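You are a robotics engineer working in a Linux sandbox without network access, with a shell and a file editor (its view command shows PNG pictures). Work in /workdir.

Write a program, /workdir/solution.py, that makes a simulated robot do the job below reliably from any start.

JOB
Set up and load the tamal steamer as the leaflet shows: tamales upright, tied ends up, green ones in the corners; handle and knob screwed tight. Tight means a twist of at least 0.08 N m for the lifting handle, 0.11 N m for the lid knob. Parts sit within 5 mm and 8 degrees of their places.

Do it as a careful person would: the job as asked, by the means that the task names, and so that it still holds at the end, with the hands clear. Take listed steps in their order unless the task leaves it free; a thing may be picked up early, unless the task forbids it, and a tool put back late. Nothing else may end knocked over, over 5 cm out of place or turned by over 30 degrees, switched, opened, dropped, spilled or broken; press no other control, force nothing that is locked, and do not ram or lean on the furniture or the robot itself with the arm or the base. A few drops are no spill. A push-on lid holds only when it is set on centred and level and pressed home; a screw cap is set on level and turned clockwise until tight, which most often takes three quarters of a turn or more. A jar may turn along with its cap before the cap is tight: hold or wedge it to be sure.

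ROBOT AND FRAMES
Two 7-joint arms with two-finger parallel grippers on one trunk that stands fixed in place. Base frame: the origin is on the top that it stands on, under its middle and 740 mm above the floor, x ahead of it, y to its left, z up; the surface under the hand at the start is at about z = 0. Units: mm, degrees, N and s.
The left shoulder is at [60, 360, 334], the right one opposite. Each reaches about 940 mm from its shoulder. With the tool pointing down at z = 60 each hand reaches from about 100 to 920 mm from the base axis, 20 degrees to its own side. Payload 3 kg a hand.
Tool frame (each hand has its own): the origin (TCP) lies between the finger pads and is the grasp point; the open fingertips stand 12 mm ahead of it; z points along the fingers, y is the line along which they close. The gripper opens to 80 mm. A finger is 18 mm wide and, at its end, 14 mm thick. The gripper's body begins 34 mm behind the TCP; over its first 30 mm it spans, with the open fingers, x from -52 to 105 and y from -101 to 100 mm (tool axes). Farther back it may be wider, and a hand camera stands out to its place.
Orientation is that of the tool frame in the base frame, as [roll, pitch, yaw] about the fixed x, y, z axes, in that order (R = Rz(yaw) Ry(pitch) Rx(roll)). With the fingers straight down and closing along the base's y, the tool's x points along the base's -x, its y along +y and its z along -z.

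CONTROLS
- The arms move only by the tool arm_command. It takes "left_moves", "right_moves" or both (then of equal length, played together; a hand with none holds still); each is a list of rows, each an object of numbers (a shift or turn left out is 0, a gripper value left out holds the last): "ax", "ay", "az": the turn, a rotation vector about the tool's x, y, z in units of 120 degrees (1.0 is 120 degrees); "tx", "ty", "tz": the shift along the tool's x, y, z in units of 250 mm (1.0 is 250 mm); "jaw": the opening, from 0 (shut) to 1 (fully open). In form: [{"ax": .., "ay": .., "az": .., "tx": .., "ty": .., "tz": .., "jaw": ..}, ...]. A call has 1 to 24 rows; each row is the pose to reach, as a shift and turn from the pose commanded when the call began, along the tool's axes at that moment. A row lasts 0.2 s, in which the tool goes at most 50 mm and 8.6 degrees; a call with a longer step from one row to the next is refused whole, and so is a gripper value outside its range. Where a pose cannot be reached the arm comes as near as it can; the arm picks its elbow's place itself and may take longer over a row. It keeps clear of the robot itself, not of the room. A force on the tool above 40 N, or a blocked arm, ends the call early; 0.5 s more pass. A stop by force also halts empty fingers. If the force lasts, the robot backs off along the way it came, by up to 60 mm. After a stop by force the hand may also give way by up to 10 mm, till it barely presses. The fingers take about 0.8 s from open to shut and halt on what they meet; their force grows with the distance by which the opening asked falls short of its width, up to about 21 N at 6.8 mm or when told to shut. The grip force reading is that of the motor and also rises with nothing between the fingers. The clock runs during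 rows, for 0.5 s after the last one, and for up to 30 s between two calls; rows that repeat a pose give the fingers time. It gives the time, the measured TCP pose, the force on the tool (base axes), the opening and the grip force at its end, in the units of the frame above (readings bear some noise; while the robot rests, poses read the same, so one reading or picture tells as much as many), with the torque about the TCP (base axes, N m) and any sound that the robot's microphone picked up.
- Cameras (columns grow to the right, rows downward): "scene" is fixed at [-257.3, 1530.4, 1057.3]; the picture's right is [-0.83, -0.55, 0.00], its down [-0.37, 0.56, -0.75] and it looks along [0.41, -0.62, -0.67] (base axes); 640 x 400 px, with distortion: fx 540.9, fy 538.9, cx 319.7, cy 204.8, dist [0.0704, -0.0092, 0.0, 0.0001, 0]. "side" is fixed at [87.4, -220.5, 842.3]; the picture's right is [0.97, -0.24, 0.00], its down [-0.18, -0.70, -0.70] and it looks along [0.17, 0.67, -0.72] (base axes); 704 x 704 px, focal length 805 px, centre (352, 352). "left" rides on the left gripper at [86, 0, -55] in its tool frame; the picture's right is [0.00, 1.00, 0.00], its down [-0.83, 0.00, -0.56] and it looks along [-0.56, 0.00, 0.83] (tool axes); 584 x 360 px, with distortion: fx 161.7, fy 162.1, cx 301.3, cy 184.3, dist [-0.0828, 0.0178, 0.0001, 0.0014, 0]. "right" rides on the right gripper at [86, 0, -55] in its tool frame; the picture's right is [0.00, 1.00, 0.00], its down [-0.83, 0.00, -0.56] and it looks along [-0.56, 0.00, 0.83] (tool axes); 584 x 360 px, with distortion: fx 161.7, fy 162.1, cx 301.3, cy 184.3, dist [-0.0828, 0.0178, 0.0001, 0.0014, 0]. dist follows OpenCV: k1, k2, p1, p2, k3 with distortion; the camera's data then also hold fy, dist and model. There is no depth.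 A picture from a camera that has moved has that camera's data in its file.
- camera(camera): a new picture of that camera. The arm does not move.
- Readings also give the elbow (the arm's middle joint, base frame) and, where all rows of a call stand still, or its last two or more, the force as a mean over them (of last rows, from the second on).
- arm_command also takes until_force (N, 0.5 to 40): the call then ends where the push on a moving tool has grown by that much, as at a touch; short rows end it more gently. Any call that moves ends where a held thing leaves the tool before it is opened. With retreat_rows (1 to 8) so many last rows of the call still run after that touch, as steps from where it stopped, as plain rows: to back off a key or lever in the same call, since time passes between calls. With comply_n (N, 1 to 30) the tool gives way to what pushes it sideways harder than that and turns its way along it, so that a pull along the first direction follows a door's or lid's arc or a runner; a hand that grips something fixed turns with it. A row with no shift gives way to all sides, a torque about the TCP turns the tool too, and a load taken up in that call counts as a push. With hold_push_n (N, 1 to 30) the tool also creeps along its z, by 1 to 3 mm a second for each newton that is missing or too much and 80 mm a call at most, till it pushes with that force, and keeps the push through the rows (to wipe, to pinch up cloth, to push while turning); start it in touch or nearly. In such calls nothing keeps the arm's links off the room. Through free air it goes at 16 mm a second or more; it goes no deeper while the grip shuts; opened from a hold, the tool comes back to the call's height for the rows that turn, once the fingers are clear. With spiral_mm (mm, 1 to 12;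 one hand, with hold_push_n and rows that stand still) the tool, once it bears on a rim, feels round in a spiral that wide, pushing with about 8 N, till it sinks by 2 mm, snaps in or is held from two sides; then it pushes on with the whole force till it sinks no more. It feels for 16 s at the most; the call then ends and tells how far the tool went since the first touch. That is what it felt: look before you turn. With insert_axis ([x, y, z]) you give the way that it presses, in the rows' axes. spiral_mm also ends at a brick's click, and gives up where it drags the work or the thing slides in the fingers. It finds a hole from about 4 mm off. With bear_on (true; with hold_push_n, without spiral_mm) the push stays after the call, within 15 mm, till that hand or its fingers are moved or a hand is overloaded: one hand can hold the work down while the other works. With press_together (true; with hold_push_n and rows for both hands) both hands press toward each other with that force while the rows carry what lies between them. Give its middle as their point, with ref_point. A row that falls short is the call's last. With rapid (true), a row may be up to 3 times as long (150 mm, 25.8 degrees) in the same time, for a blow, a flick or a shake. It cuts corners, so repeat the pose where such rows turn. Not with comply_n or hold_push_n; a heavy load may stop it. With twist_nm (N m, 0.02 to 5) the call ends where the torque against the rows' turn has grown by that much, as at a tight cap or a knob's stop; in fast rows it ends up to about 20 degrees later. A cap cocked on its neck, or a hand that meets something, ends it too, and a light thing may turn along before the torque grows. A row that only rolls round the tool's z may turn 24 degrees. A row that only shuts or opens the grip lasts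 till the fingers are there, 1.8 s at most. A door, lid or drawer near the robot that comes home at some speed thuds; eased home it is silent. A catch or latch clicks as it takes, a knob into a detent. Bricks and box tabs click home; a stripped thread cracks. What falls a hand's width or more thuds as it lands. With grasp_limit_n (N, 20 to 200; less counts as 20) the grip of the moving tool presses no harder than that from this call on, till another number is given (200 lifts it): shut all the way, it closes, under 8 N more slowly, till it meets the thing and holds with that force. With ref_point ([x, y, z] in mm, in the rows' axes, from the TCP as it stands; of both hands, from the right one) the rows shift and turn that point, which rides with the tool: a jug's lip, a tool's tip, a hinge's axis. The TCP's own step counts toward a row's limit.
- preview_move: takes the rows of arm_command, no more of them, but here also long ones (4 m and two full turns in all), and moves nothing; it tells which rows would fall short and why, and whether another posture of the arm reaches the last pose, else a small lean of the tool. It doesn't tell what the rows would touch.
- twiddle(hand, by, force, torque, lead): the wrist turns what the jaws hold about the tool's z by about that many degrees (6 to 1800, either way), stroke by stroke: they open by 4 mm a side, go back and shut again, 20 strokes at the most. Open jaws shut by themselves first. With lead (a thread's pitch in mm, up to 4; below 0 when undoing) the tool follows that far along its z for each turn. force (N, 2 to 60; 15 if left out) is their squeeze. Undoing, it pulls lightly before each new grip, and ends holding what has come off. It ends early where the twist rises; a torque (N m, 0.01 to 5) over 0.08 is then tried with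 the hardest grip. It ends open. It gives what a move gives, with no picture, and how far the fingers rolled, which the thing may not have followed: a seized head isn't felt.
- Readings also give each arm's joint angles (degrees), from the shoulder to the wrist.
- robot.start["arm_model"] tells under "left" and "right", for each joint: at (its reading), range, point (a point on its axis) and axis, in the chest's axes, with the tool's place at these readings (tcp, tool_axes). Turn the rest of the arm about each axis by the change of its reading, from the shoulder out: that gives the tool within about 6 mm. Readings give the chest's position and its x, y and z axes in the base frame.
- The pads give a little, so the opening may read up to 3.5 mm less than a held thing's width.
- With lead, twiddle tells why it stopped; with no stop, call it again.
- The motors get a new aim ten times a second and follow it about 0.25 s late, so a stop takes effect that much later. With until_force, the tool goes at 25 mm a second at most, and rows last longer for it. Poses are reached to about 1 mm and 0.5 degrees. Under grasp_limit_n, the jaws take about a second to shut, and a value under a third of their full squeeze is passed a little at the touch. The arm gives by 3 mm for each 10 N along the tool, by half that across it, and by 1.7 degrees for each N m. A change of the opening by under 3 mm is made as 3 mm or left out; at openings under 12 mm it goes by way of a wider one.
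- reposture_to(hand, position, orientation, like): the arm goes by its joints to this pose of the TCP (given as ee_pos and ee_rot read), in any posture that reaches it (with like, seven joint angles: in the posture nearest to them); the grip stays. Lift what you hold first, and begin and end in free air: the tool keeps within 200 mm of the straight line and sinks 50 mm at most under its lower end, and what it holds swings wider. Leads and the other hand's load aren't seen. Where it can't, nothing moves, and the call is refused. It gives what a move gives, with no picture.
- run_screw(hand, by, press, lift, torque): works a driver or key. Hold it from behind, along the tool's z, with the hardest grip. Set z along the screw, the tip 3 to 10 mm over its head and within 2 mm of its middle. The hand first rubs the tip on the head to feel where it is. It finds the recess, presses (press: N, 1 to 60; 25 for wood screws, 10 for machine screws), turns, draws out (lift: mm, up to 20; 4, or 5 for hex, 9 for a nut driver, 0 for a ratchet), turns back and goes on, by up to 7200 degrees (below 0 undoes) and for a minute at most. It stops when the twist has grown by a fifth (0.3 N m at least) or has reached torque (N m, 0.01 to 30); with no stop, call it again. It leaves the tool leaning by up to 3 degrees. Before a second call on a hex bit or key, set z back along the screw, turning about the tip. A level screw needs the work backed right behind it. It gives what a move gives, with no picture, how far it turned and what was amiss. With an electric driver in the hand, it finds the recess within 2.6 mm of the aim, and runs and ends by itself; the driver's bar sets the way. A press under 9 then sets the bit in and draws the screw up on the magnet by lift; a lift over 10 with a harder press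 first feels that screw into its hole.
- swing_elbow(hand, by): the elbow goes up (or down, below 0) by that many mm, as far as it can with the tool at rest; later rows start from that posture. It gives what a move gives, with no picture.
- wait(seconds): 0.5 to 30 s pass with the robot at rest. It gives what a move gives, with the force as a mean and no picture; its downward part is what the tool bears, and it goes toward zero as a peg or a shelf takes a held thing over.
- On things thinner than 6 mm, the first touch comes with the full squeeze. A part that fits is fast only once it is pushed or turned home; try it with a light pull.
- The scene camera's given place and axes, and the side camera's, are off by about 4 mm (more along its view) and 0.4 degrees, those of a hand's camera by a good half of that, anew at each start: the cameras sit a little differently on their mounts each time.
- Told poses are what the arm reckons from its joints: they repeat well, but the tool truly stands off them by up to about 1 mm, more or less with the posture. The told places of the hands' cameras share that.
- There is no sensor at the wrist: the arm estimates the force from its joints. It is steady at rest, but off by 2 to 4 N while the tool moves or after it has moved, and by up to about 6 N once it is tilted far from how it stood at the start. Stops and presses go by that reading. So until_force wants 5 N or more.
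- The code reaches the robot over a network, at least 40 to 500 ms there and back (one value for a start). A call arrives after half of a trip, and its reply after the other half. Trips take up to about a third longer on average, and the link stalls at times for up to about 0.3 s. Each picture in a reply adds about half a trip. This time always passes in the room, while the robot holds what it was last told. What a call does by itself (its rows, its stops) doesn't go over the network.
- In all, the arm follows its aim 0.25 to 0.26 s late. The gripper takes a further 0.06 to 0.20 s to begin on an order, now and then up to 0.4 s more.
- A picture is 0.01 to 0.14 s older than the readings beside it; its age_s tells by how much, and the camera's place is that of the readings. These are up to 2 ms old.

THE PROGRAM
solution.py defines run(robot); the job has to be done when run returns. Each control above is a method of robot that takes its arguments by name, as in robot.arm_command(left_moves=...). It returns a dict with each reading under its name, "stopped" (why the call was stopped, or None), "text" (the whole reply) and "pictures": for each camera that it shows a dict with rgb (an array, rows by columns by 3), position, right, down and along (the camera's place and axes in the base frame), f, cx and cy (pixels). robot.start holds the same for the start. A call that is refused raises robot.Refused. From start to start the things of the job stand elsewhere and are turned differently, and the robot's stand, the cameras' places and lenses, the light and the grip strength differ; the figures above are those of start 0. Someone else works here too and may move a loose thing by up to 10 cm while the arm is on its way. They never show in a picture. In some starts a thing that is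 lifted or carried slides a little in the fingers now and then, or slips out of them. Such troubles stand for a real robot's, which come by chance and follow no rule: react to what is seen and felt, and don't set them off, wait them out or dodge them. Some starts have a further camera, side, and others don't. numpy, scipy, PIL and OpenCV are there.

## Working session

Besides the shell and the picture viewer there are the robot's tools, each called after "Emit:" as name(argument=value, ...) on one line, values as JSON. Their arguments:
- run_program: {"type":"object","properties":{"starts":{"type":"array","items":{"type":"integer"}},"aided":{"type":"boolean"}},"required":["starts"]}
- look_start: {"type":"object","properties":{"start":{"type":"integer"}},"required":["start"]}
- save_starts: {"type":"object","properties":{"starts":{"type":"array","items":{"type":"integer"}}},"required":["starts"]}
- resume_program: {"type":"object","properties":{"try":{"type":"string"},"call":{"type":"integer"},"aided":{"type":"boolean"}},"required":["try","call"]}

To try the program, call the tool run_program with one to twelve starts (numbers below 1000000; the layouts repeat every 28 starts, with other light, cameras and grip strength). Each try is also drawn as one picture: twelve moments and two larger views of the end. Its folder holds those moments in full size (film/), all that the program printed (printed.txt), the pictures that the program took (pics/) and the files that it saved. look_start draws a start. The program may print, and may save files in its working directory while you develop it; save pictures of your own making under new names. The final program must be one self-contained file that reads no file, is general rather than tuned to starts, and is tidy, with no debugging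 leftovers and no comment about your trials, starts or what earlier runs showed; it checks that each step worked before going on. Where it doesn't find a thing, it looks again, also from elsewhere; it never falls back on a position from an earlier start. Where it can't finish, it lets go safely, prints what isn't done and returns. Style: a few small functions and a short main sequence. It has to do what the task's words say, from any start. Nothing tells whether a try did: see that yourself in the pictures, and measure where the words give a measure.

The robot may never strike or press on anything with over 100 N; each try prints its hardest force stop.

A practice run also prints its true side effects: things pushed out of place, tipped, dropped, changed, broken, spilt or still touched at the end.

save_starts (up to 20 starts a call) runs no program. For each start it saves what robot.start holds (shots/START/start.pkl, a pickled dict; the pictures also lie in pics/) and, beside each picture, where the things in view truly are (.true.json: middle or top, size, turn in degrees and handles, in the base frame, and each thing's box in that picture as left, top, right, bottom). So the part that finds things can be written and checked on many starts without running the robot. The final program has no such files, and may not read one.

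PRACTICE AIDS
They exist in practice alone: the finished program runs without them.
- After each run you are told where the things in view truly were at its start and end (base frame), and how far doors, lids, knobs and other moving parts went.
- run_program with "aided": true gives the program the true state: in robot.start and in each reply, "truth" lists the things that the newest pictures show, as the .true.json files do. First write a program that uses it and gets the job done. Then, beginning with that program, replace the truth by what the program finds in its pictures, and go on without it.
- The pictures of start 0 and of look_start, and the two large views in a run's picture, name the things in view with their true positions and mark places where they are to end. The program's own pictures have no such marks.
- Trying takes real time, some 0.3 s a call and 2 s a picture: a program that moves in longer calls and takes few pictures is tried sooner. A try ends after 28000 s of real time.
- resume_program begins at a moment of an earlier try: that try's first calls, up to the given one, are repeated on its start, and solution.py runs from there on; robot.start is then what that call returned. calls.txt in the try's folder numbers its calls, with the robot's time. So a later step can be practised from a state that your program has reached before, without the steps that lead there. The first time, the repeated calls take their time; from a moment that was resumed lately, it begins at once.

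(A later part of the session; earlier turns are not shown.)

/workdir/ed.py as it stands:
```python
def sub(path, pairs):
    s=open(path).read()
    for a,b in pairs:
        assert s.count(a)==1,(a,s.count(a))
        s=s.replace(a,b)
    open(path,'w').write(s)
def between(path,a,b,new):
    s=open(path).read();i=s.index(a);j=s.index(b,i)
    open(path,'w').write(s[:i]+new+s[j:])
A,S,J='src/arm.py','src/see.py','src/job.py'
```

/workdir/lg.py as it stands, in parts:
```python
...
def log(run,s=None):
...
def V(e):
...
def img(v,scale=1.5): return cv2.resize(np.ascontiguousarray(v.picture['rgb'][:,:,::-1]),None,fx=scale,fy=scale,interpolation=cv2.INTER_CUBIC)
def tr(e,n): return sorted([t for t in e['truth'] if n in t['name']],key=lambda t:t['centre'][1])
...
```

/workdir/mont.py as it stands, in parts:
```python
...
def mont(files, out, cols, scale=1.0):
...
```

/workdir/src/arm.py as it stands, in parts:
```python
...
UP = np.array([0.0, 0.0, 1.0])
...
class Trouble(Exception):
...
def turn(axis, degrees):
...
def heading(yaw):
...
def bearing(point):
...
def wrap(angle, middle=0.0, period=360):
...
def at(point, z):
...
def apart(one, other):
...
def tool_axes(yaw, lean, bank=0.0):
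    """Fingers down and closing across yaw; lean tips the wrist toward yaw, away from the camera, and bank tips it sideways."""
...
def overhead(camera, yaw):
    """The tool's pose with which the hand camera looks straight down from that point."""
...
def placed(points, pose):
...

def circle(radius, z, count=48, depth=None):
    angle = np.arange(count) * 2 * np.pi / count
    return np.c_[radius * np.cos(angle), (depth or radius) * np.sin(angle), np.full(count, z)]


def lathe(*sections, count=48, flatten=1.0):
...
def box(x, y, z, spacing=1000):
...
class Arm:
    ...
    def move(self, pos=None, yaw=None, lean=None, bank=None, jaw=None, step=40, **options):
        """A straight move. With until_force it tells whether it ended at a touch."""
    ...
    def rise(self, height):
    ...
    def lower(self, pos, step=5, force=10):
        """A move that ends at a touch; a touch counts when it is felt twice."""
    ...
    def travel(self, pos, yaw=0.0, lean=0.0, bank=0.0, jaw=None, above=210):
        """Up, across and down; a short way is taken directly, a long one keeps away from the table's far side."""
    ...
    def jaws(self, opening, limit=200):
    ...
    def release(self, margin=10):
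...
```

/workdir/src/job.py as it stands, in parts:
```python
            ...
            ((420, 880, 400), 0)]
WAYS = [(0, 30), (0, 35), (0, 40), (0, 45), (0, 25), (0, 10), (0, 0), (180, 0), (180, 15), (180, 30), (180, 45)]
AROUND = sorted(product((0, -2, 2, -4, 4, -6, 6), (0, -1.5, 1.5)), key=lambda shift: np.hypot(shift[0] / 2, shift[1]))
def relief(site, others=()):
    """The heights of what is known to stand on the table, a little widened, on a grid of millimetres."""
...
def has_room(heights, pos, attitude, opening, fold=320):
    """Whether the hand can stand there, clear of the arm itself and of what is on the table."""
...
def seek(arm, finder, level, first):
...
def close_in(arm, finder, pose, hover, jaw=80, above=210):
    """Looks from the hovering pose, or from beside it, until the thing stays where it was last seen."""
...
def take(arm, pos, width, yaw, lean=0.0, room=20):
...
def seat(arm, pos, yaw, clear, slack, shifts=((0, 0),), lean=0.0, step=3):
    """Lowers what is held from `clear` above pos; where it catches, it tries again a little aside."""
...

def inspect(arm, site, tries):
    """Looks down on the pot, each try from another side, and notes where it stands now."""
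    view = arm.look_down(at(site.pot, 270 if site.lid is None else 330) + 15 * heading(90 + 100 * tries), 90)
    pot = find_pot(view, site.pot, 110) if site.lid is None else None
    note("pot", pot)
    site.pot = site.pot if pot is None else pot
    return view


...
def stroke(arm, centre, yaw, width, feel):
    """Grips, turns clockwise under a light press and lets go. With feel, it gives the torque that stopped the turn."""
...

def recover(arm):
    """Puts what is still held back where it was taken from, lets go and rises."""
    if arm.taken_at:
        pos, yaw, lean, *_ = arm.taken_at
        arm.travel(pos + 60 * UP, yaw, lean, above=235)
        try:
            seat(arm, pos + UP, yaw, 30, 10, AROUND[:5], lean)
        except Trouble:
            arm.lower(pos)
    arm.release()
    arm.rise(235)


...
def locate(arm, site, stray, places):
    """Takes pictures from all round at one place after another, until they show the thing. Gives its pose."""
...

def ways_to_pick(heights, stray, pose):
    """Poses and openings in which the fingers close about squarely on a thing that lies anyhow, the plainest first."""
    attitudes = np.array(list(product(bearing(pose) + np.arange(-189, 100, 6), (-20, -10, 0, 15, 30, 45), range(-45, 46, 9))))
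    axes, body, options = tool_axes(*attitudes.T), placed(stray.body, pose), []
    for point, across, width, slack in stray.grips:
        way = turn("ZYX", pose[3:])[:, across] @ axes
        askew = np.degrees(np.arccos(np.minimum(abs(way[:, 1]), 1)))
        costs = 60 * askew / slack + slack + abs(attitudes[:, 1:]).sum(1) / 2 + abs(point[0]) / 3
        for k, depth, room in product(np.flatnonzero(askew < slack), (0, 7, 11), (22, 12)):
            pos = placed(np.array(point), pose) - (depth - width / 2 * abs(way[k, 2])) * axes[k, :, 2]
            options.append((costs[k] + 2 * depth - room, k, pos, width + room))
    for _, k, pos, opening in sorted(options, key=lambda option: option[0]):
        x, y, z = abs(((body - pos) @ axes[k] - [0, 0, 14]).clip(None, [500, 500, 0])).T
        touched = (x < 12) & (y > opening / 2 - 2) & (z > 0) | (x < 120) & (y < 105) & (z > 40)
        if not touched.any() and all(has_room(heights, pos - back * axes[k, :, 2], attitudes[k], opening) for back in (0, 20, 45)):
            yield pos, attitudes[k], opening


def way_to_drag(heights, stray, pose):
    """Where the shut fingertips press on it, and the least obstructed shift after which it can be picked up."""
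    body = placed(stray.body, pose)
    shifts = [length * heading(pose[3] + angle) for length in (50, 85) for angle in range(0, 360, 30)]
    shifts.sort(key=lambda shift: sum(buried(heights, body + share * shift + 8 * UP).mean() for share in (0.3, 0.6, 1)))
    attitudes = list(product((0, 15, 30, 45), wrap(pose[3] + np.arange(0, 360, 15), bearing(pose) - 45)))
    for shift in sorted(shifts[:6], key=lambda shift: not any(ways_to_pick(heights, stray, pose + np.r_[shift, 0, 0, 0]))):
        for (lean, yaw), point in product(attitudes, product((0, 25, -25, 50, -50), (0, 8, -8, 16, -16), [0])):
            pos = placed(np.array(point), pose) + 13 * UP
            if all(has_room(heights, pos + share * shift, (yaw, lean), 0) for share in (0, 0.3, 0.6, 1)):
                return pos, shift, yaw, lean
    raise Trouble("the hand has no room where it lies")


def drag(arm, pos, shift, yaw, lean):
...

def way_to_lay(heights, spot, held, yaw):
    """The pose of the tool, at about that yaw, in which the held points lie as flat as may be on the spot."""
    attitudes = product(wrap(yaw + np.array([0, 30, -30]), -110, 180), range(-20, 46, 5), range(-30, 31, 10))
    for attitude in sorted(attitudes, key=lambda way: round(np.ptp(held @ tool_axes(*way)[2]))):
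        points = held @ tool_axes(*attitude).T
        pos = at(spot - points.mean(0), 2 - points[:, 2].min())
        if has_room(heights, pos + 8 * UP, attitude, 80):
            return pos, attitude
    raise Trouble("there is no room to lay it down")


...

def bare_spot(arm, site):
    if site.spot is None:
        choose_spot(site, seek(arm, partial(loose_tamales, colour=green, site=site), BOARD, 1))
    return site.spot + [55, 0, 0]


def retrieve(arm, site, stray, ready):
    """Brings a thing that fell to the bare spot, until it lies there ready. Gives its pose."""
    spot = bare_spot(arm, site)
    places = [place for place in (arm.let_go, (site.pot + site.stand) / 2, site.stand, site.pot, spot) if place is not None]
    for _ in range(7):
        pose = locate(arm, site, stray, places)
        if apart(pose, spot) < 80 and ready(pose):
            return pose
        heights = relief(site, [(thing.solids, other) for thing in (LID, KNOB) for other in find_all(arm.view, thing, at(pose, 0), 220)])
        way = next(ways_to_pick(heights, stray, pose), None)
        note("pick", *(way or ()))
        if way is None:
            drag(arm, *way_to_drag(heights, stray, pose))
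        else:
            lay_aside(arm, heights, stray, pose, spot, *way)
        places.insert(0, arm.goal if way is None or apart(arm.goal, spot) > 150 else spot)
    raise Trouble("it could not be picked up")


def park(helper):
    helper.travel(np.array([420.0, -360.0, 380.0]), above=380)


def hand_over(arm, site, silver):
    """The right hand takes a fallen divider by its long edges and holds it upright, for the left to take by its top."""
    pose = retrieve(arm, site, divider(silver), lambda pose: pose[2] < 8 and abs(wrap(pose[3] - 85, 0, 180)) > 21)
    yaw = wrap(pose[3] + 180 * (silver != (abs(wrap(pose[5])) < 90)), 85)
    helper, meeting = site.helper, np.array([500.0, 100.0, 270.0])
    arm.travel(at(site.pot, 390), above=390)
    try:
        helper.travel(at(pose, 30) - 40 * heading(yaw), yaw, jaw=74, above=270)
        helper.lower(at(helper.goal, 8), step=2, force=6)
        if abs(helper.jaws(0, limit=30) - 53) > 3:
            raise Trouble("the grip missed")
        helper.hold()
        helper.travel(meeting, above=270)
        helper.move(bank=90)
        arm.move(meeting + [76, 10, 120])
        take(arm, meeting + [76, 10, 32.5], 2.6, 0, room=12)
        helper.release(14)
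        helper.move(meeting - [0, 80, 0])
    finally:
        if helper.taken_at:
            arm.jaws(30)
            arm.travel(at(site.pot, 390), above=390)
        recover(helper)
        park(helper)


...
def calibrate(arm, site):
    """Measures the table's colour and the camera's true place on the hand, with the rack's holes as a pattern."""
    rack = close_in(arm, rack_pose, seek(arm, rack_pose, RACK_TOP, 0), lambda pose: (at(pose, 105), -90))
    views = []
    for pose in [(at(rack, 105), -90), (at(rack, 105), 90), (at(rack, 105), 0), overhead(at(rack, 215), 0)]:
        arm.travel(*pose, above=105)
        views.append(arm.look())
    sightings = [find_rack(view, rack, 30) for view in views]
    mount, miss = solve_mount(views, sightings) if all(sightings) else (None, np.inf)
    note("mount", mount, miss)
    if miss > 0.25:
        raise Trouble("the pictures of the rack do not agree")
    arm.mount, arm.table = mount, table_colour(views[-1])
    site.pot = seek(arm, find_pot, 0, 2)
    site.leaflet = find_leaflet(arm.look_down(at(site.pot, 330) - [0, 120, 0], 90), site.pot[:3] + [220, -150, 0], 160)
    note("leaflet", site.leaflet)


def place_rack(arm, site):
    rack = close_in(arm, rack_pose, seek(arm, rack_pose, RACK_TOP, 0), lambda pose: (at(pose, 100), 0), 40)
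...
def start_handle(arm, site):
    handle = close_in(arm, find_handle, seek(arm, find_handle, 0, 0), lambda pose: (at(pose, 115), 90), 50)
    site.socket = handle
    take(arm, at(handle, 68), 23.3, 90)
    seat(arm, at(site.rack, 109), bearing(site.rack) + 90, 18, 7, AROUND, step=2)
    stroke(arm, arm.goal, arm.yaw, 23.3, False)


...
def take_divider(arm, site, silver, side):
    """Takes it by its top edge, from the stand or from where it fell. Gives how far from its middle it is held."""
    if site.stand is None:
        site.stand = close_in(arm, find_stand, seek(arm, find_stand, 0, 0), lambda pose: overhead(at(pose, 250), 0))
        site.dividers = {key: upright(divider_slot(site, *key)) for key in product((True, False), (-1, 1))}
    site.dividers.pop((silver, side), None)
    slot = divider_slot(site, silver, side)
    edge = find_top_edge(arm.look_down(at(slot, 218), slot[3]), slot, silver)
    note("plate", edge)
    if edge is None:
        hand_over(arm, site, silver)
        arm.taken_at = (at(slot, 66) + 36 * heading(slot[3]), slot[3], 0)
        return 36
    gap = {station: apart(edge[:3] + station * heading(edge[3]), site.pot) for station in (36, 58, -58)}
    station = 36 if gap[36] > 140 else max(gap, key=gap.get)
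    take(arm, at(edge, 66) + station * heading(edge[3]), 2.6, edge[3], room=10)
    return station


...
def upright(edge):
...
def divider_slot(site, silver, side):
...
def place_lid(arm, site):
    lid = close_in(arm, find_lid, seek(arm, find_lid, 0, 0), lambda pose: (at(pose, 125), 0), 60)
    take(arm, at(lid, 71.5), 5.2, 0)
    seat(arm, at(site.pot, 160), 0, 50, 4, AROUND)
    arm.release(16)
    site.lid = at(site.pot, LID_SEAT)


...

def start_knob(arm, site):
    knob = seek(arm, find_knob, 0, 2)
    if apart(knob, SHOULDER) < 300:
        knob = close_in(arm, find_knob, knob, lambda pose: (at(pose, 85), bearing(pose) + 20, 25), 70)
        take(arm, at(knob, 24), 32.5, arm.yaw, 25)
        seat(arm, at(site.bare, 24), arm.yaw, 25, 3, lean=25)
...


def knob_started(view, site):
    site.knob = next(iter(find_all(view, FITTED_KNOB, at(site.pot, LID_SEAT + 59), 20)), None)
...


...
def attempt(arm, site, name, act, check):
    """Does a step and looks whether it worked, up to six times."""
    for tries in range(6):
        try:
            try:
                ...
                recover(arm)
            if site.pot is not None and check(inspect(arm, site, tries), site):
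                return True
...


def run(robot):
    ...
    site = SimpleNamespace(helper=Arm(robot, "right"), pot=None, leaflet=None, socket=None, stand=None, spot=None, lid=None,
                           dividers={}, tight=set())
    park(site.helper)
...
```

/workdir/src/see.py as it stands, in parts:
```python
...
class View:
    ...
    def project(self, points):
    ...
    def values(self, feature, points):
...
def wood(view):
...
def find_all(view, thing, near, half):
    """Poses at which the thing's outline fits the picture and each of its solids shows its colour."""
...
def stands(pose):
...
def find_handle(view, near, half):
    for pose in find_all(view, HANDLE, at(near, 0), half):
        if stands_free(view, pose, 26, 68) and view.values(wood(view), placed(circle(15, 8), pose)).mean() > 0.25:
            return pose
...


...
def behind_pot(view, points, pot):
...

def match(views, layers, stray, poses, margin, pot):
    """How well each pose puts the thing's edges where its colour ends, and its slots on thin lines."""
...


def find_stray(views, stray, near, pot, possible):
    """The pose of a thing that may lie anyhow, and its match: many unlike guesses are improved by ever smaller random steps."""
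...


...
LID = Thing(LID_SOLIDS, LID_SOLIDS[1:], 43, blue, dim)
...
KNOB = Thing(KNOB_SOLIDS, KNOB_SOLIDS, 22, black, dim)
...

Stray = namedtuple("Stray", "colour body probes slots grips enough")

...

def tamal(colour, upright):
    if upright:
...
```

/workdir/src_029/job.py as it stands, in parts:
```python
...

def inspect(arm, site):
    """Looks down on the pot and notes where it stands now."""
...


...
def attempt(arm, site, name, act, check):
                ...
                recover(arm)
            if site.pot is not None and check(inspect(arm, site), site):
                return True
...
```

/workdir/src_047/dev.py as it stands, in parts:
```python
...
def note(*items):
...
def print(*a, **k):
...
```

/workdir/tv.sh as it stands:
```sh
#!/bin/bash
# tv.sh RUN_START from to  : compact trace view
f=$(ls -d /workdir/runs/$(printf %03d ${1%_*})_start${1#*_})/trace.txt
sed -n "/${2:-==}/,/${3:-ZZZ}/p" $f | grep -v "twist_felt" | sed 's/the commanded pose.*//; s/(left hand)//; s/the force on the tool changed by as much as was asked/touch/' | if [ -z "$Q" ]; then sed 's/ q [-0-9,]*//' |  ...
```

```bash
cd /workdir; for r in 49_9 49_11 51_22 55_6 46_62 49_25; do echo "--- $r"; Q=1 ./tv.sh $r "== the lifting handle" | sed 's/ q [-0-9,]*//' | sed -n '/jaws<take/,$p' | head -14 | cut -c1-170; done; python3 - <<'E'
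from lg import *
L=log(55,4)
for t in L[0]['truth']: print({k:v for k,v in t.items() if k!='box'})
E
```

```text
--- 49_9
83 l jaws<take n1 196.2,778.3,114.7 y90 l-0 F 0.3,0.4,1.1 T 0.15 w 42.9 0.0
84 l travel<take n1 195.5,780.2,89.4 y90 l-0 F 1.2,1.8,2.3 T 0.21 w 42.9 0.1
86 l lower<reach_round n5 194.9,780.1,67.8 y90 l-0 F 0.6,-0.4,1.5 T 0.19 w 42.9 0.0
87 l jaws<take n1 194.9,780.1,68.0 y90 l-0 F 1.8,-0.5,1.8 T 0.16 w 23.0 28.1
88 l travel<seat n4 194.6,779.9,189.4 y90 l0 F 0.7,0.5,1.3 T 0.07 w 0.0 18.6 stopped in row 4 : the held thing left the tool; 
!! Trouble with the lifting handle: it slipped out of the fingers.
89 l jaws<release n1 194.5,779.9,189.7 y90 l0 F 0.6,1.2,0.3 T 0.08 w 9.9 0.0
90 l recover n2 194.2,779.6,235.0 y90 l0 F 0.3,-0.1,0.2 T 0.12 w 9.9 0.0
93 l travel<look_down n6 367.1,631.7,209.5 y90 l34 F -1.2,0.8,1.6 T 0.19 w 80.0 0.0
94 l travel<look_down n1 368.3,630.2,176.3 y90 l34 F 0.2,-0.1,1.6 T 0.01 w 80.0 0.2
   look 14
   # pot [368.21, 575.04, 0.0, -1.63]
   # rack [368.37, 575.24, 24.4, 77.37]
   # head 1.1200000047683716
--- 49_11
86 l jaws<take n1 177.4,799.2,149.9 y90 l0 F 0.5,0.4,-0.7 T 0.12 w 43.0 0.0
88 l travel<take n2 195.4,780.3,89.8 y90 l-0 F 1.7,0.6,-0.1 T 0.01 w 43.0 0.0
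89 l lower<reach_round n5 195.7,780.4,67.5 y90 l0 F 1.7,0.5,-1.3 T 0.12 w 43.0 0.2
90 l jaws<take n1 195.8,780.4,68.1 y90 l-0 F 1.9,0.2,-1.0 T 0.03 w 23.4 26.1
92 l travel<seat n4 196.0,780.4,171.0 y90 l-0 F 0.9,-0.1,-0.2 T -0.21 w 0.0 19.5 stopped in row 3 : the held thing left the tool; 
!! Trouble with the lifting handle: it slipped out of the fingers.
92 l jaws<release n1 196.1,780.4,170.7 y90 l-0 F 1.1,-0.2,-0.2 T -0.16 w 10.0 0.1
94 l recover n2 196.2,780.6,234.4 y90 l-0 F 1.8,-1.2,-1.0 T -0.1 w 10.0 0.0
96 l travel<look_down n6 351.8,621.0,209.7 y90 l34 F -0.8,-0.7,-0.6 T -0.01 w 79.9 0.1
98 l travel<look_down n1 351.3,621.7,176.3 y90 l34 F 0.5,0.4,-0.3 T -0.08 w 79.9 0.1
   look 16
   # pot [351.23, 566.17, 0.0, 4.21]
   # rack [351.51, 565.04, 24.4, 72.11]
   # head 1.0499999523162842
--- 51_22
101 l jaws<take n1 193.1,780.6,115.2 y90 l-0 F -0.2,-1.1,-2.8 T 0.09 w 42.9 0.1
102 l travel<take n1 193.8,780.7,90.5 y90 l-0 F -1.2,0.8,0.0 T 0.02 w 42.9 0.0
104 l lower<reach_round n5 194.1,780.3,68.3 y90 l-0 F -1.5,0.2,-0.9 T 0.05 w 42.9 0.0
105 l jaws<take n1 194.0,780.3,68.2 y90 l-0 F -1.7,0.3,-1.0 T 0.06 w 23.0 25.0
106 l travel<seat n4 193.1,780.0,188.5 y90 l-0 F -1.6,0.7,-0.7 T 0.14 w 0.0 16.8 stopped in row 4 : the held thing left the tool; 
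!! Trouble with the lifting handle: it slipped out of the fingers.
107 l jaws<release n1 193.5,780.0,188.5 y90 l0 F -1.8,0.4,-0.7 T 0.14 w 10.1 0.0
108 l recover n2 192.7,779.5,235.2 y90 l-0 F -1.0,0.1,-0.7 T 0.03 w 10.1 0.0
110 l travel<look_down n6 285.4,602.3,210.4 y90 l34 F -1.1,-3.4,-1.1 T 0.0 w 79.6 0.1
111 l travel<look_down n1 284.6,602.7,176.7 y90 l34 F -0.8,-2.7,-0.8 T 0.1 w 79.6 0.2
   look 14
   # pot [285.08, 546.89, 0.0, -1.43]
   # rack [284.13, 546.33, 24.4, 90.51]
   # head 0.8899999856948853
--- 55_6
104 l jaws<take n1 196.6,779.7,114.8 y90 l0 F 1.2,-1.2,-1.2 T -0.04 w 43.7 0.2
105 l travel<take n1 196.1,780.5,89.5 y90 l0 F 0.9,-1.4,-0.7 T -0.02 w 43.7 0.0
107 l lower<reach_round n5 195.9,779.4,67.7 y90 l0 F 1.2,-0.4,0.0 T -0.04 w 43.7 0.0
109 l jaws<take n1 195.7,779.5,68.0 y90 l0 F 1.5,-0.8,-0.3 T -0.05 w 23.0 41.3
110 l travel<seat n4 196.3,779.3,197.8 y90 l-0 F 1.7,0.0,-1.2 T 0.07 w 0.0 24.4 stopped in row 4 : the held thing left the tool; 
!! Trouble with the lifting handle: it slipped out of the fingers.
112 l jaws<release n1 196.3,779.5,197.7 y90 l-0 F 1.5,0.3,-0.7 T 0.08 w 10.1 0.1
113 l recover n1 196.5,779.3,235.1 y90 l-0 F 1.0,0.1,-0.9 T 0.07 w 10.1 0.1
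114 l straighten_elbow<look_down n1 195.8,779.4,269.5 y90 l-0 F 0.2,0.4,-0.9 T -0.18 w 10.1 0.0
119 l travel<look_down n6 354.4,642.6,208.8 y90 l34 F 1.1,-1.0,0.2 T -0.23 w 79.9 0.1
121 l travel<look_down n1 355.0,642.4,176.1 y90 l34 F -0.4,-1.4,0.7 T 0.18 w 79.9 0.1
   look 14
   # pot [354.84, 586.34, 0.0, 0.21]
   # rack [354.72, 585.13, 24.4, 109.75]
--- 46_62
--- 49_25
369 l jaws<take n1 196.0,776.1,114.7 y90 l-0 F 0.5,1.0,1.2 T -0.07 w 42.9 0.0
370 l travel<take n1 196.1,776.2,90.0 y90 l0 F -1.0,-0.6,1.0 T 0.0 w 42.9 0.0
372 l lower<reach_round n5 196.0,776.2,68.2 y90 l-0 F -1.5,-0.1,0.9 T 0.01 w 42.9 0.1
374 l jaws<take n1 195.6,775.9,67.9 y90 l-0 F -1.2,-0.1,0.8 T 0.0 w 22.9 27.7
{'name': 'tamal steamer pot', 'centre': [298.0, 534.0, 49.0], 'size': [189.0, 247.0, 98.0], 'yaw': -88.0, 'tilt': 0, 'foot_top_z': [0.0, 98.0]}
{'name': 'steaming rack', 'centre': [258.0, 926.0, 25.0], 'size': [153.0, 149.0, 50.0], 'yaw': -94.0, 'tilt': 0, 'foot_top_z': [0.0, 50.0]}
{'name': 'silver divider', 'centre': [340.0, 734.0, 33.0], 'size': [169.0, 3.0, 54.0], 'yaw': 0.0, 'tilt': 0, 'foot_top_z': [6.0, 60.0]}
{'name': 'red divider', 'centre': [340.0, 802.0, 33.0], 'size': [152.0, 3.0, 54.0], 'yaw': 0.0, 'tilt': 0, 'foot_top_z': [6.0, 60.0]}
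{'name': 'silver divider', 'centre': [340.0, 700.0, 33.0], 'size': [169.0, 3.0, 54.0], 'yaw': 0.0, 'tilt': 0, 'foot_top_z': [6.0, 60.0]}
{'name': 'red divider', 'centre': [340.0, 768.0, 33.0], 'size': [152.0, 3.0, 54.0], 'yaw': 0.0, 'tilt': 0, 'foot_top_z': [6.0, 60.0]}
{'name': 'banana-leaf tamal', 'centre': [401.0, 339.0, 28.0], 'size': [36.0, 29.0, 98.0], 'yaw': -104.0, 'tilt': 90, 'foot_top_z': [14.0, 43.0]}
{'name': 'banana-leaf tamal', 'centre': [389.0, 274.0, 28.0], 'size': [36.0, 29.0, 98.0], 'yaw': -99.0, 'tilt': 90, 'foot_top_z': [14.0, 43.0]}
{'name': 'banana-leaf tamal', 'centre': [375.0, 203.0, 28.0], 'size': [36.0, 29.0, 98.0], 'yaw': -102.0, 'tilt': 90, 'foot_top_z': [14.0, 43.0]}
{'name': 'banana-leaf tamal', 'centre': [362.0, 139.0, 28.0], 'size': [36.0, 29.0, 98.0], 'yaw': -97.0, 'tilt': 90, 'foot_top_z': [14.0, 43.0]}
{'name': 'corn-husk tamal', 'centre': [270.0, 370.0, 28.0], 'size': [36.0, 29.0, 98.0], 'yaw': -98.0, 'tilt': 90, 'foot_top_z': [14.0, 43.0]}
{'name': 'corn-husk tamal', 'centre': [255.0, 297.0, 28.0], 'size': [36.0, 29.0, 98.0], 'yaw': -103.0, 'tilt': 90, 'foot_top_z': [14.0, 43.0]}
{'name': 'corn-husk tamal', 'centre': [243.0, 230.0, 28.0], 'size': [36.0, 29.0, 98.0], 'yaw': -100.0, 'tilt': 90, 'foot_top_z': [14.0, 43.0]}
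{'name': 'corn-husk tamal', 'centre': [228.0, 158.0, 28.0], 'size': [36.0, 29.0, 98.0], 'yaw': -105.0, 'tilt': 90, 'foot_top_z': [14.0, 43.0]}
{'name': 'domed steamer lid', 'centre': [490.0, 932.0, 34.0], 'size': [192.0, 192.0, 68.0], 'yaw': -100.0, 'tilt': 0, 'foot_top_z': [0.0, 68.0]}
{'name': 'lifting handle', 'centre': [195.0, 780.0, 39.0], 'size': [24.0, 23.0, 74.0], 'yaw': -90.0, 'tilt': 0, 'foot_top_z': [2.0, 76.0]}
```

```bash
cd /workdir; for d in runs/04[0-9]_start* runs/05*_start*; do [ -f $d/trace.txt ] || continue; grep -B1 'slipped out' $d/trace.txt | grep -v '^--' | paste - - | awk -v d=$(basename $d) '{printf "%s %s %s | ", d,$3,$5; for(i=1;i<=NF;i++) if($i=="with"||$i=="after") print $(i+1),$(i+2),$(i+3)}'; done; ls -d runs/04[0-9]_start* runs/05*_start* | wc -l; for d in runs/046_start* runs/048_start*; do echo $(basename $d) $(tail -1 $d/printed.txt | cut -c1-80); done
```

```text
040_start0 travel<seat 179.1,943.5,205.6 | the rack: it
040_start1 travel<seat 153.8,919.3,209.7 | the rack: it
040_start1 travel<seat 337.6,556.3,209.8 | the rack: it
040_start1 travel<seat 376.7,734.3,195.1 | a silver divider:
043_start27 travel<seat 280.3,957.0,210.5 | the rack: it
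043_start27 stand_up<take_upright_tamal 375.9,169.2,86.7 | a green tamal:
045_start0 travel<seat 178.7,943.5,166.1 | the rack: it
045_start21 travel<seat 330.2,965.1,166.6 | the rack: it
045_start21 travel<seat 333.3,591.8,209.8 | a red divider:
045_start27 stand_up<take_upright_tamal 249.5,246.4,88.0 | a corn tamal:
045_start8 stand_up<take_upright_tamal 460.8,164.9,112.1 | a green tamal:
045_start8 stand_up<take_upright_tamal 414.6,325.4,87.3 | a green tamal:
046_start59 travel<seat 377.3,733.5,168.2 | a silver divider:
046_start59 travel<seat 401.1,737.7,209.0 | the lid: it
046_start65 travel<seat 376.1,800.3,159.3 | a red divider:
046_start68 stand_up<take_upright_tamal 293.8,243.1,95.2 | a corn tamal:
048_start74 travel<seat 136.7,913.9,209.7 | the rack: it
048_start74 travel<seat 366.4,681.6,210.2 | a silver divider:
048_start79 travel<seat 347.8,691.2,210.6 | a silver divider:
048_start81 stand_up<take_upright_tamal 399.7,337.4,102.4 | a green tamal:
048_start81 stand_up<take_upright_tamal 410.9,338.3,118.0 | a green tamal:
048_start81 stand_up<take_upright_tamal 244.3,226.7,88.1 | a corn tamal:
048_start81 stand_up<take_upright_tamal 362.0,201.0,117.7 | a corn tamal:
048_start82 stand_up<take_upright_tamal 466.6,124.5,118.2 | a corn tamal:
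049_start0 lower<seat 357.9,551.9,124.6 | the rack: it
049_start11 travel<seat 196.0,780.4,171.0 | the lifting handle:
049_start9 travel<seat 194.6,779.9,189.4 | the lifting handle:
049_start9 travel<seat 280.5,698.5,158.8 | a silver divider:
050_start0 travel<seat 178.6,944.0,147.6 | the rack: it
050_start0 travel<lay_aside 550.6,146.8,87.0 | a red divider:
051_start22 travel<seat 193.1,780.0,188.5 | the lifting handle:
055_start17 travel<seat 375.1,700.7,167.9 | a silver divider:
055_start6 travel<seat 196.3,779.3,197.8 | the lifting handle:
71
046_start57 The steamer is set up and loaded.
046_start59 Not done: the lid, the knob, tightening the knob
046_start60 The steamer is set up and loaded.
046_start61 The steamer is set up and loaded.
046_start62 Not done: tightening the handle, centring the rack, a silver divider, a silver d
046_start65 The steamer is set up and loaded.
046_start66 The steamer is set up and loaded.
046_start67 The steamer is set up and loaded.
046_start68 The steamer is set up and loaded.
046_start69 The steamer is set up and loaded.
046_start70 The steamer is set up and loaded.
046_start71 The steamer is set up and loaded.
048_start72 The steamer is set up and loaded.
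048_start73 The steamer is set up and loaded.
048_start74 Not done: a silver divider, a silver divider, a red divider, a red divider, a gr
048_start75 Not done: the knob, tightening the knob
048_start76 The steamer is set up and loaded.
048_start78 The steamer is set up and loaded.
048_start79 Not done: a silver divider, a red divider, a red divider, a green tamal, a green
048_start80 The steamer is set up and loaded.
048_start81 The steamer is set up and loaded.
048_start82 The steamer is set up and loaded.
```

```bash
cd /workdir; python3 - <<'E'
from lg import *
ims=[]
for run,s in [(49,9),(49,11),(51,22),(55,6)]:
    L=log(run,s)
    ks=[k for k,e in enumerate(L) if e['step']=='the lifting handle' and tr(e,'handle')]
    for k in ks:
        t=tr(L[k],'handle')[0]; print(run,s,k,L[k]['tag'],t['centre'],t['size'],t['yaw'],t['tilt'],t['foot_top_z'],np.round(L[k]['pos']))
        if k>ks[0]+5: break
E
```

```text
49 9 12 look_down [195.0, 780.0, 39.0] [24.0, 23.0, 74.0] -90.0 0 [2.0, 76.0] [330. 760. 307.]
49 9 13 close_in [195.0, 780.0, 39.0] [24.0, 23.0, 74.0] -90.0 0 [2.0, 76.0] [196. 778. 115.]
49 9 14 look_down [180.0, 765.0, 38.0] [24.0, 23.0, 74.0] -82.0 42 [-1.0, 77.0] [368. 630. 176.]
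49 9 15 look_down [180.0, 765.0, 38.0] [24.0, 23.0, 74.0] -82.0 42 [-1.0, 77.0] [331. 759. 306.]
49 9 16 close_in [180.0, 765.0, 38.0] [24.0, 23.0, 74.0] -82.0 42 [-1.0, 77.0] [215. 776. 114.]
49 9 17 close_in [180.0, 765.0, 38.0] [24.0, 23.0, 74.0] -82.0 42 [-1.0, 77.0] [216. 749. 129.]
49 9 18 close_in [180.0, 765.0, 38.0] [24.0, 23.0, 74.0] -82.0 42 [-1.0, 77.0] [196. 795. 150.]
49 11 12 look_down [195.0, 780.0, 39.0] [24.0, 23.0, 74.0] -90.0 0 [2.0, 76.0] [330. 760. 306.]
49 11 13 close_in [195.0, 780.0, 39.0] [24.0, 23.0, 74.0] -90.0 0 [2.0, 76.0] [197. 779. 116.]
49 11 14 close_in [195.0, 780.0, 39.0] [24.0, 23.0, 74.0] -90.0 0 [2.0, 76.0] [198. 754. 130.]
49 11 15 close_in [195.0, 780.0, 39.0] [24.0, 23.0, 74.0] -90.0 0 [2.0, 76.0] [177. 799. 150.]
49 11 16 look_down [204.0, 774.0, 40.0] [24.0, 23.0, 74.0] -92.0 20 [-1.0, 80.0] [351. 622. 176.]
49 11 17 look_down [204.0, 774.0, 40.0] [24.0, 23.0, 74.0] -92.0 20 [-1.0, 80.0] [330. 759. 306.]
49 11 18 close_in [204.0, 774.0, 40.0] [24.0, 23.0, 74.0] -92.0 20 [-1.0, 80.0] [217. 770. 115.]
51 22 12 look_down [195.0, 780.0, 39.0] [24.0, 23.0, 74.0] -90.0 0 [2.0, 76.0] [329. 760. 306.]
51 22 13 close_in [195.0, 780.0, 39.0] [24.0, 23.0, 74.0] -90.0 0 [2.0, 76.0] [193. 781. 115.]
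51 22 14 look_down [180.0, 787.0, 40.0] [24.0, 23.0, 74.0] -93.0 31 [1.0, 80.0] [285. 603. 177.]
51 22 15 look_down [180.0, 787.0, 40.0] [24.0, 23.0, 74.0] -93.0 31 [1.0, 80.0] [330. 760. 306.]
51 22 16 close_in [180.0, 787.0, 40.0] [24.0, 23.0, 74.0] -93.0 31 [1.0, 80.0] [221. 774. 115.]
51 22 17 close_in [180.0, 787.0, 40.0] [24.0, 23.0, 74.0] -93.0 31 [1.0, 80.0] [221. 749. 130.]
51 22 18 close_in [180.0, 787.0, 40.0] [24.0, 23.0, 74.0] -93.0 31 [1.0, 80.0] [202. 794. 150.]
55 6 12 look_down [195.0, 780.0, 39.0] [24.0, 23.0, 74.0] -90.0 0 [2.0, 76.0] [330. 760. 306.]
55 6 13 close_in [195.0, 780.0, 39.0] [24.0, 23.0, 74.0] -90.0 0 [2.0, 76.0] [197. 780. 115.]
55 6 14 look_down [215.0, 771.0, 19.0] [24.0, 23.0, 74.0] -96.0 102 [-2.0, 40.0] [355. 642. 176.]
55 6 15 look_down [215.0, 771.0, 19.0] [24.0, 23.0, 74.0] -96.0 102 [-2.0, 40.0] [329. 759. 306.]
55 6 16 look_down [215.0, 771.0, 19.0] [24.0, 23.0, 74.0] -96.0 102 [-2.0, 40.0] [522. 260. 266.]
55 6 17 look_down [215.0, 771.0, 19.0] [24.0, 23.0, 74.0] -96.0 102 [-2.0, 40.0] [339. 624. 177.]
55 6 18 look_down [215.0, 771.0, 19.0] [24.0, 23.0, 74.0] -96.0 102 [-2.0, 40.0] [330. 759. 306.]
```

```bash
cd /workdir; python3 - <<'E'
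from lg import *
ims=[]
def crop(e,c,half=60,sc=4):
    v=V(e);p=v.project(np.array([c],float))[0];im=img(v,sc)
    im=cv2.copyMakeBorder(im,half*sc,half*sc,half*sc,half*sc,0)
    x,y=np.int32(p*sc);return im[y:y+2*half*sc,x:x+2*half*sc]
for run,s,k in [(49,9,13),(49,9,16),(49,9,18),(49,11,18),(51,22,16),(51,22,18),(55,6,15),(55,6,13)]:
    L=log(run,s);ims.append(crop(L[k],tr(L[k],'handle')[0]['centre'],55,3))
mont(ims,'v/a.png',4)
E
```

```text
(no output)
```

View /workdir/v/a.png

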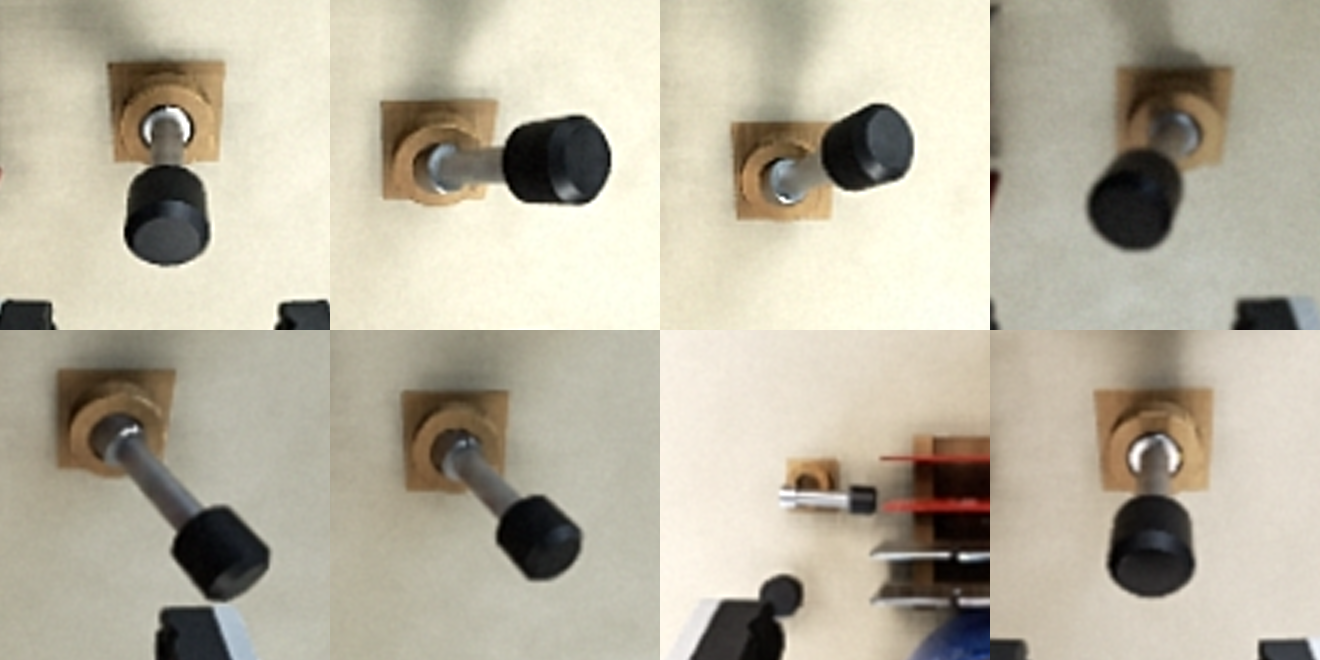

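```bash
cd /workdir; rm -rf src_055; cp -r src src_055; python3 - <<'E'
from ed import *
sub(A,[('''def circle(radius''','''def tilt(pose):
    return np.degrees(np.arccos(turn("ZYX", pose[3:])[2, 2]))


def circle(radius''')])
between(S,'def match(','def find_stray','''def facing(view, poses):
    """Axes for a turned part: z is its own, x lies across the line of sight, and y shows in the picture the same way as z."""
    axis, sight = turn("ZYX", poses[:, 3:])[..., 2], poses[:, :3] - view.place
    across = np.cross(axis, sight)
    across /= np.linalg.norm(across, axis=1, keepdims=True)
    return np.stack([across, np.cross(axis, across) * np.sign((axis * sight).sum(1, keepdims=True)), axis], 1)


def match(views, layers, stray, poses, margin, pot):
    """How well each pose puts the thing's edges where its colour ends, and its marks on narrow streaks."""
    probes, own = np.vstack([stray.marks, stray.edges]), turn("ZYX", poses[:, 3:]).transpose(0, 2, 1)
    total, count, edge = 0, 1, np.arange(len(probes)) >= len(stray.marks)
    for view, layer in zip(views, layers):
        axes = facing(view, poses) if stray.turned else own
        points, out = probes[:, :3] @ axes + poses[:, None, :3], probes[:, 3:] @ axes
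        deep, inner, outer = (view.values(layer, points + way * out) for way in (
            np.where(edge, -7 - margin, -5)[:, None], np.where(edge, -margin, 0)[:, None], np.where(edge, margin, 5)[:, None]))
        step, inside, across = (np.linalg.norm((one - other)[..., :3], axis=2) for one, other in [(inner, outer), (inner, deep), (deep, outer)])
        border = inner[..., 3] * (0.2 * (1 - outer[..., 3]) + 0.8 * np.tanh(4 * step) * (1 - 0.7 * np.tanh(3 * inside)))
        streak = np.tanh(4 * (np.minimum(step, inside) - across).clip(0))
        seen = view.values(view.free, points) * ~behind_pot(view, points, pot)
        total, count = total + seen * np.where(edge, border, streak), count + seen
    streaks = (total / count)[:, ~edge].sum(1) / 2 * (margin < 4 or stray.turned)
    return (total / count)[:, edge].mean(1) * (1 + streaks) + 0.05 * np.minimum(points[..., 2].min(1) - 1, 0)


''')
between(S,'Stray = namedtuple','def tamal(colour','''# For a thing that may lie anyhow: edges and marks are points with the way across them; grips are a point, the axis to close
# along (on a turned part, across), the width and the slack in degrees; within `topple` degrees of upright it can be let go.
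Stray = namedtuple("Stray", "colour body edges marks grips enough topple turned", defaults=[0, False])


def divider(silver):
    half = 84.5 if silver else 76
    stations = np.linspace(-half + 10, half - 10, 9)
    edges = [[x, 27 * side, 0, 0, side, 0] for x in stations for side in (1, -1)]
    edges += [[half * side, y, 0, side, 0, 0] for y in (-18, -6, 6, 18) for side in (1, -1)]
    slots = [[x, y, 0, 1, 0, 0] for x in (-23.5, 23.5) for y in (6, 13, 20)]
    grips = [([x, 0, 0], 1, 54, 16) for x in stations] + [([x, y, 0], 2, 3, 40) for x in stations[::2] for y in (-17, 17)]
    return Stray(silvery if silver else red, box((-half, half), (-27, 27), (0, 0), 6), edges, slots, grips, 0.4)


def rim(radius, z, end, angles):
    """Edges of a turned part's upper (1) or lower (-1) end, at these angles to either side of its middle."""
    ways = [(side * np.sin(angle), end * np.cos(angle)) for angle in np.radians(angles) for side in (1, -1)]
    return [[radius * x, radius * y, z, x, y, y] for x, y in ways]


STRAY_HANDLE = Stray(black, lathe((8, -64), (8, -56), (5.5, -45), (5.5, -25), (11.7, -10), (11.7, 0), (11.7, 10), count=12),
                     rim(11.2, 8.5, 1, (18, 54)) + rim(11.7, 4, 1, [90]) + rim(11.7, -10, -1, [50]) + rim(11.7, -6, -1, [90]),
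                     [[0, 0, z, 2.2, 0, 0] for z in range(-60, -19, 8)], [([0, 0, 0], 2, 23.3, 4), ([0, 0, -30], 2, 11, 30)], 0.9, 6, True)
STRAY_KNOB = Stray(black, lathe((10.7, -21), (10.7, -12), (16.5, -6), (16.5, 6), count=12),
                   rim(16.2, 5.5, 1, (15, 45, 80)) + rim(16.5, -5.6, -1, (55, 85)) + rim(10.7, -21, -1, (20, 60)) + rim(10.7, -15, -1, [90]),
                   np.zeros((0, 6)), [([0, 0, 0], 2, 32.5, 10), ([0, 0, -15], 2, 21.4, 15)], 0.3, 22, True)
STRAY_LID = Stray(blue, lathe((86, 0), (96, 10), (85, 26), (85, 43), (60, 46), (35, 50), (9, 54), count=36),
                  rim(96, 11, 1, range(10, 90, 20)) + rim(96, 9, -1, range(10, 90, 20)),
                  [[0, 0, 57, *3 * heading(angle)] for angle in range(0, 180, 30)], [([0, 0, 71.5], 2, 5.2, 8)], 1.2, 20, True)


''')
between(J,'def ways_to_pick','def way_to_drag','''def ways_to_pick(heights, stray, pose):
    """Poses and openings in which the fingers close about squarely on a thing that lies anyhow, the plainest first."""
    attitudes = np.array(list(product(bearing(pose) + np.arange(-189, 100, 6), (-20, -10, 0, 15, 30, 45), range(-45, 46, 9))))
    axes, body, options = tool_axes(*attitudes.T), placed(stray.body, pose), []
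    for point, across, width, slack in stray.grips:
        way = turn("ZYX", pose[3:])[:, across] @ axes
        askew = abs(np.degrees(np.arccos(np.minimum(abs(way[:, 1]), 1))) - 90 * stray.turned)
        costs = 60 * askew / slack + slack + abs(attitudes[:, 1:]).sum(1) / 2 + abs(point[0]) / 3 + 200 * stray.turned * way[:, 2]
        for k, depth, room in product(np.flatnonzero(askew < slack), (0, 7, 11), (22, 12)):
            pos = placed(np.array(point), pose) - (depth - width / 2 * abs(way[k, 2]) * (not stray.turned)) * axes[k, :, 2]
            options.append((costs[k] + 2 * depth - room, k, pos, width + room))
    for _, k, pos, opening in sorted(options, key=lambda option: option[0]):
        x, y, z = abs(((body - pos) @ axes[k] - [0, 0, 14]).clip(None, [500, 500, 0])).T
        touched = (x < 12) & (y > opening / 2 - 2) & (z > 0) | (x < 120) & (y < 105) & (z > 40)
        if not touched.any() and all(has_room(heights, pos - back * axes[k, :, 2], attitudes[k], opening) for back in (0, 20, 45)):
            yield pos, attitudes[k], opening


''')
between(J,'def way_to_lay','def bare_spot','''def way_to_lay(heights, stray, spot, held, axis, yaw):
    """The pose of the tool, at about that yaw, in which the held points stand upright on the spot, or else lie flat on it."""
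    def unrest(attitude):
        up = tool_axes(*attitude)[2]
        slant = np.degrees(np.arccos(axis @ up))
        return round(slant - 100 if slant < stray.topple else abs(slant - 80) if stray.turned else np.ptp(held @ up))

    attitudes = product(wrap(yaw + np.array([0, 30, -30]), -110, 180), range(-51, 46, 3), [0] if stray.turned else range(-30, 31, 10))
    for attitude in sorted(attitudes, key=unrest):
        points = held @ tool_axes(*attitude).T
        pos = at(spot - points.mean(0), 2 - points[:, 2].min())
        if has_room(heights, pos + 4 * UP, attitude, 80):
            return pos, attitude
    raise Trouble("there is no room to lay it down")


def lay_aside(arm, heights, stray, pose, spot, pos, attitude, opening):
    """Picks a thing up that way and puts it on the spot."""
    axes, yaw = tool_axes(*attitude), -25 if stray.turned else attitude[0] - pose[3]
    place, posture = way_to_lay(heights, stray, spot, (placed(stray.body, pose) - pos) @ axes, turn("ZYX", pose[3:])[:, 2] @ axes, yaw)
    note("lay", place, np.array(posture))
    arm.travel(pos - 45 * axes[:, 2], *attitude, jaw=opening)
    arm.lower(pos + 2 * axes[:, 2], step=3, force=6)
    if arm.jaws(0, limit=30) > 1:
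        arm.taken_at = (place, *posture)
        arm.move(at(arm.goal, pos[2] + 60), step=6)
        arm.travel(place + 30 * UP, *posture, above=290)
        arm.lower(place - 10 * UP, step=3, force=6)
    arm.release(22)
    arm.move(arm.goal - 30 * arm.rot[:, 2])
    arm.rise(150)


''')
between(J,'def retrieve','def park','''def retrieve(arm, site, stray, ready):
    """Brings a thing that fell to the bare spot, as often as it takes for it to be ready. Gives its pose."""
    spot = bare_spot(arm, site)
    places = [place for place in (arm.let_go, (site.pot + site.stand) / 2, site.stand, site.pot, spot, *CORNERS) if place is not None]
    for _ in range(7):
        pose = locate(arm, site, stray, places)
        if placed(stray.body, pose)[:, 2].min() < 6 and ready(pose, apart(pose, spot) < 80):
            return pose
        others = [(thing.solids, other) for thing in (LID, KNOB) for other in find_all(arm.view, thing, at(pose, 0), 220)]
        heights = relief(site, [(solids, other) for solids, other in others if apart(other, pose) > 25 + 40 * (stray is STRAY_LID)])
        way = next(ways_to_pick(heights, stray, pose), None)
        note("pick", *(way or ()))
        if way is None:
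            drag(arm, *way_to_drag(heights, stray, pose))
        else:
            lay_aside(arm, heights, stray, pose, spot, *way)
        places.insert(0, arm.goal if way is None or apart(arm.goal, spot) > 150 else spot)
    raise Trouble("it could not be picked up")


def find_upright(arm, site, finder, stray, vantage):
    """Where a turned part stands. After a failed try it may have fallen, and is then first stood up."""
    if site.tries in (1, 2, 4):
        return at(retrieve(arm, site, stray, lambda pose, on_spot: tilt(pose) < (25 if on_spot else 4)), 0)
    return seek(arm, finder, 0, vantage)


''')
sub(J,[('lambda pose: pose[2] < 8 and abs(wrap(pose[3] - 85, 0, 180)) > 21','lambda pose, on_spot: on_spot and pose[2] < 8 and abs(wrap(pose[3] - 85, 0, 180)) > 21'),
('WAYS = [','CORNERS = [(190, 700), (200, 920), (450, 930), (560, 680), (330, 300)]\nWAYS = ['),
('''def recover(arm):''','''def thread_on(arm, stud, width):
    """Feels the stud's top with the rim of what is held, lowers the bore over it and gives the first turn."""
    yaw = bearing(stud) + 90
    arm.travel(stud + 5.5 * heading(yaw + 90) + 14 * UP, yaw)
    arm.lower(at(arm.goal, stud[2]), step=2, force=6)
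    top = at(stud, arm.goal[2])
    arm.rise(top[2] + 6)
    seat(arm, top - 11 * UP, yaw, 17, 7.8, AROUND, step=2)
    stroke(arm, arm.goal, yaw, width, False)


def recover(arm):'''),
('''    note("leaflet", site.leaflet)
''','''    note("leaflet", site.leaflet)
    site.stand = close_in(arm, find_stand, seek(arm, find_stand, 0, 0), lambda pose: overhead(at(pose, 250), 0))
    site.dividers = {key: upright(divider_slot(site, *key)) for key in product((True, False), (-1, 1))}
'''),
('''    if site.stand is None:
        site.stand = close_in(arm, find_stand, seek(arm, find_stand, 0, 0), lambda pose: overhead(at(pose, 250), 0))
        site.dividers = {key: upright(divider_slot(site, *key)) for key in product((True, False), (-1, 1))}
''',''),
('''    handle = close_in(arm, find_handle, seek(arm, find_handle, 0, 0), lambda pose: (at(pose, 115), 90), 50)
    site.socket = handle
    take(arm, at(handle, 68), 23.3, 90)
    seat(arm, at(site.rack, 109), bearing(site.rack) + 90, 18, 7, AROUND, step=2)
    stroke(arm, arm.goal, arm.yaw, 23.3, False)
''','''    handle = find_upright(arm, site, find_handle, STRAY_HANDLE, 0)
    handle = close_in(arm, find_handle, handle, lambda pose: (at(pose, 115), bearing(pose) + 20), 50)
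    site.socket = handle if site.socket is None else site.socket
    take(arm, at(handle, 68), 23.3, arm.yaw)
    thread_on(arm, at(site.rack, 120), 23.3)
'''),
('close_in(arm, find_lid, seek(arm, find_lid, 0, 0),','close_in(arm, find_lid, find_upright(arm, site, find_lid, STRAY_LID, 0),'),
('''    for tries in range(6):
        try:''','''    for site.tries in range(6):
        try:'''),
('check(inspect(arm, site, tries), site)','check(inspect(arm, site), site)'),
('def inspect(arm, site, tries):','def inspect(arm, site):'),
('heading(90 + 100 * tries)','heading(90 + 100 * site.tries)'),
('if site.pot is not None and check(','if site.dividers is not None and check('),
('dividers={}, tight','dividers=None, tight'),
])
between(J,'def start_knob','def knob_started','''def take_knob(arm, site, knob):
    """Takes it from above where there is room for that, and else with the wrist tipped away from the arm."""
    heights, ways = relief(site), [(bearing(knob) + angle, lean) for lean in (0, 25) for angle in (20, -10, 50, -40, 80, -70, -100)]
    way = next((way for way in ways if has_room(heights, at(knob, 24), way, 70)), ways[7])
    knob = close_in(arm, find_knob, knob, lambda pose: (at(pose, 80), *way), 70)
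    take(arm, at(knob, 24), 32.5, *way)


def start_knob(arm, site):
    take_knob(arm, site, find_upright(arm, site, find_knob, STRAY_KNOB, 2))
    if arm.lean:
        seat(arm, at(site.bare, 24), bearing(site.bare) + 20, 25, 3, lean=arm.lean)
        arm.release(16)
        take_knob(arm, site, at(site.bare, 0))
    thread_on(arm, at(site.lid, 182), 32.5)


''')
sub(S,[('''view.values(wood(view), placed(circle(15, 8), pose)).mean() > 0.25:''','''(half < 150 or view.values(wood(view), placed(circle(15, 8), pose)).mean() > 0.25):''')])
E
grep -n "site.dividers" src/job.py
```

```text
13:              (SOCKET, site.socket), *[([divider(silver).body], pose) for (silver, _), pose in site.dividers.items()], *others]
146:    taken = [upright & (np.linalg.norm(poses[:, :3] - pose[:3], axis=1) < 25) for pose in site.dividers.values()]
322:    site.dividers = {key: upright(divider_slot(site, *key)) for key in product((True, False), (-1, 1))}
384:    site.dividers.pop((silver, side), None)
402:    site.dividers[silver, side] = upright(place)
641:            if site.dividers is not None and check(inspect(arm, site), site):
```

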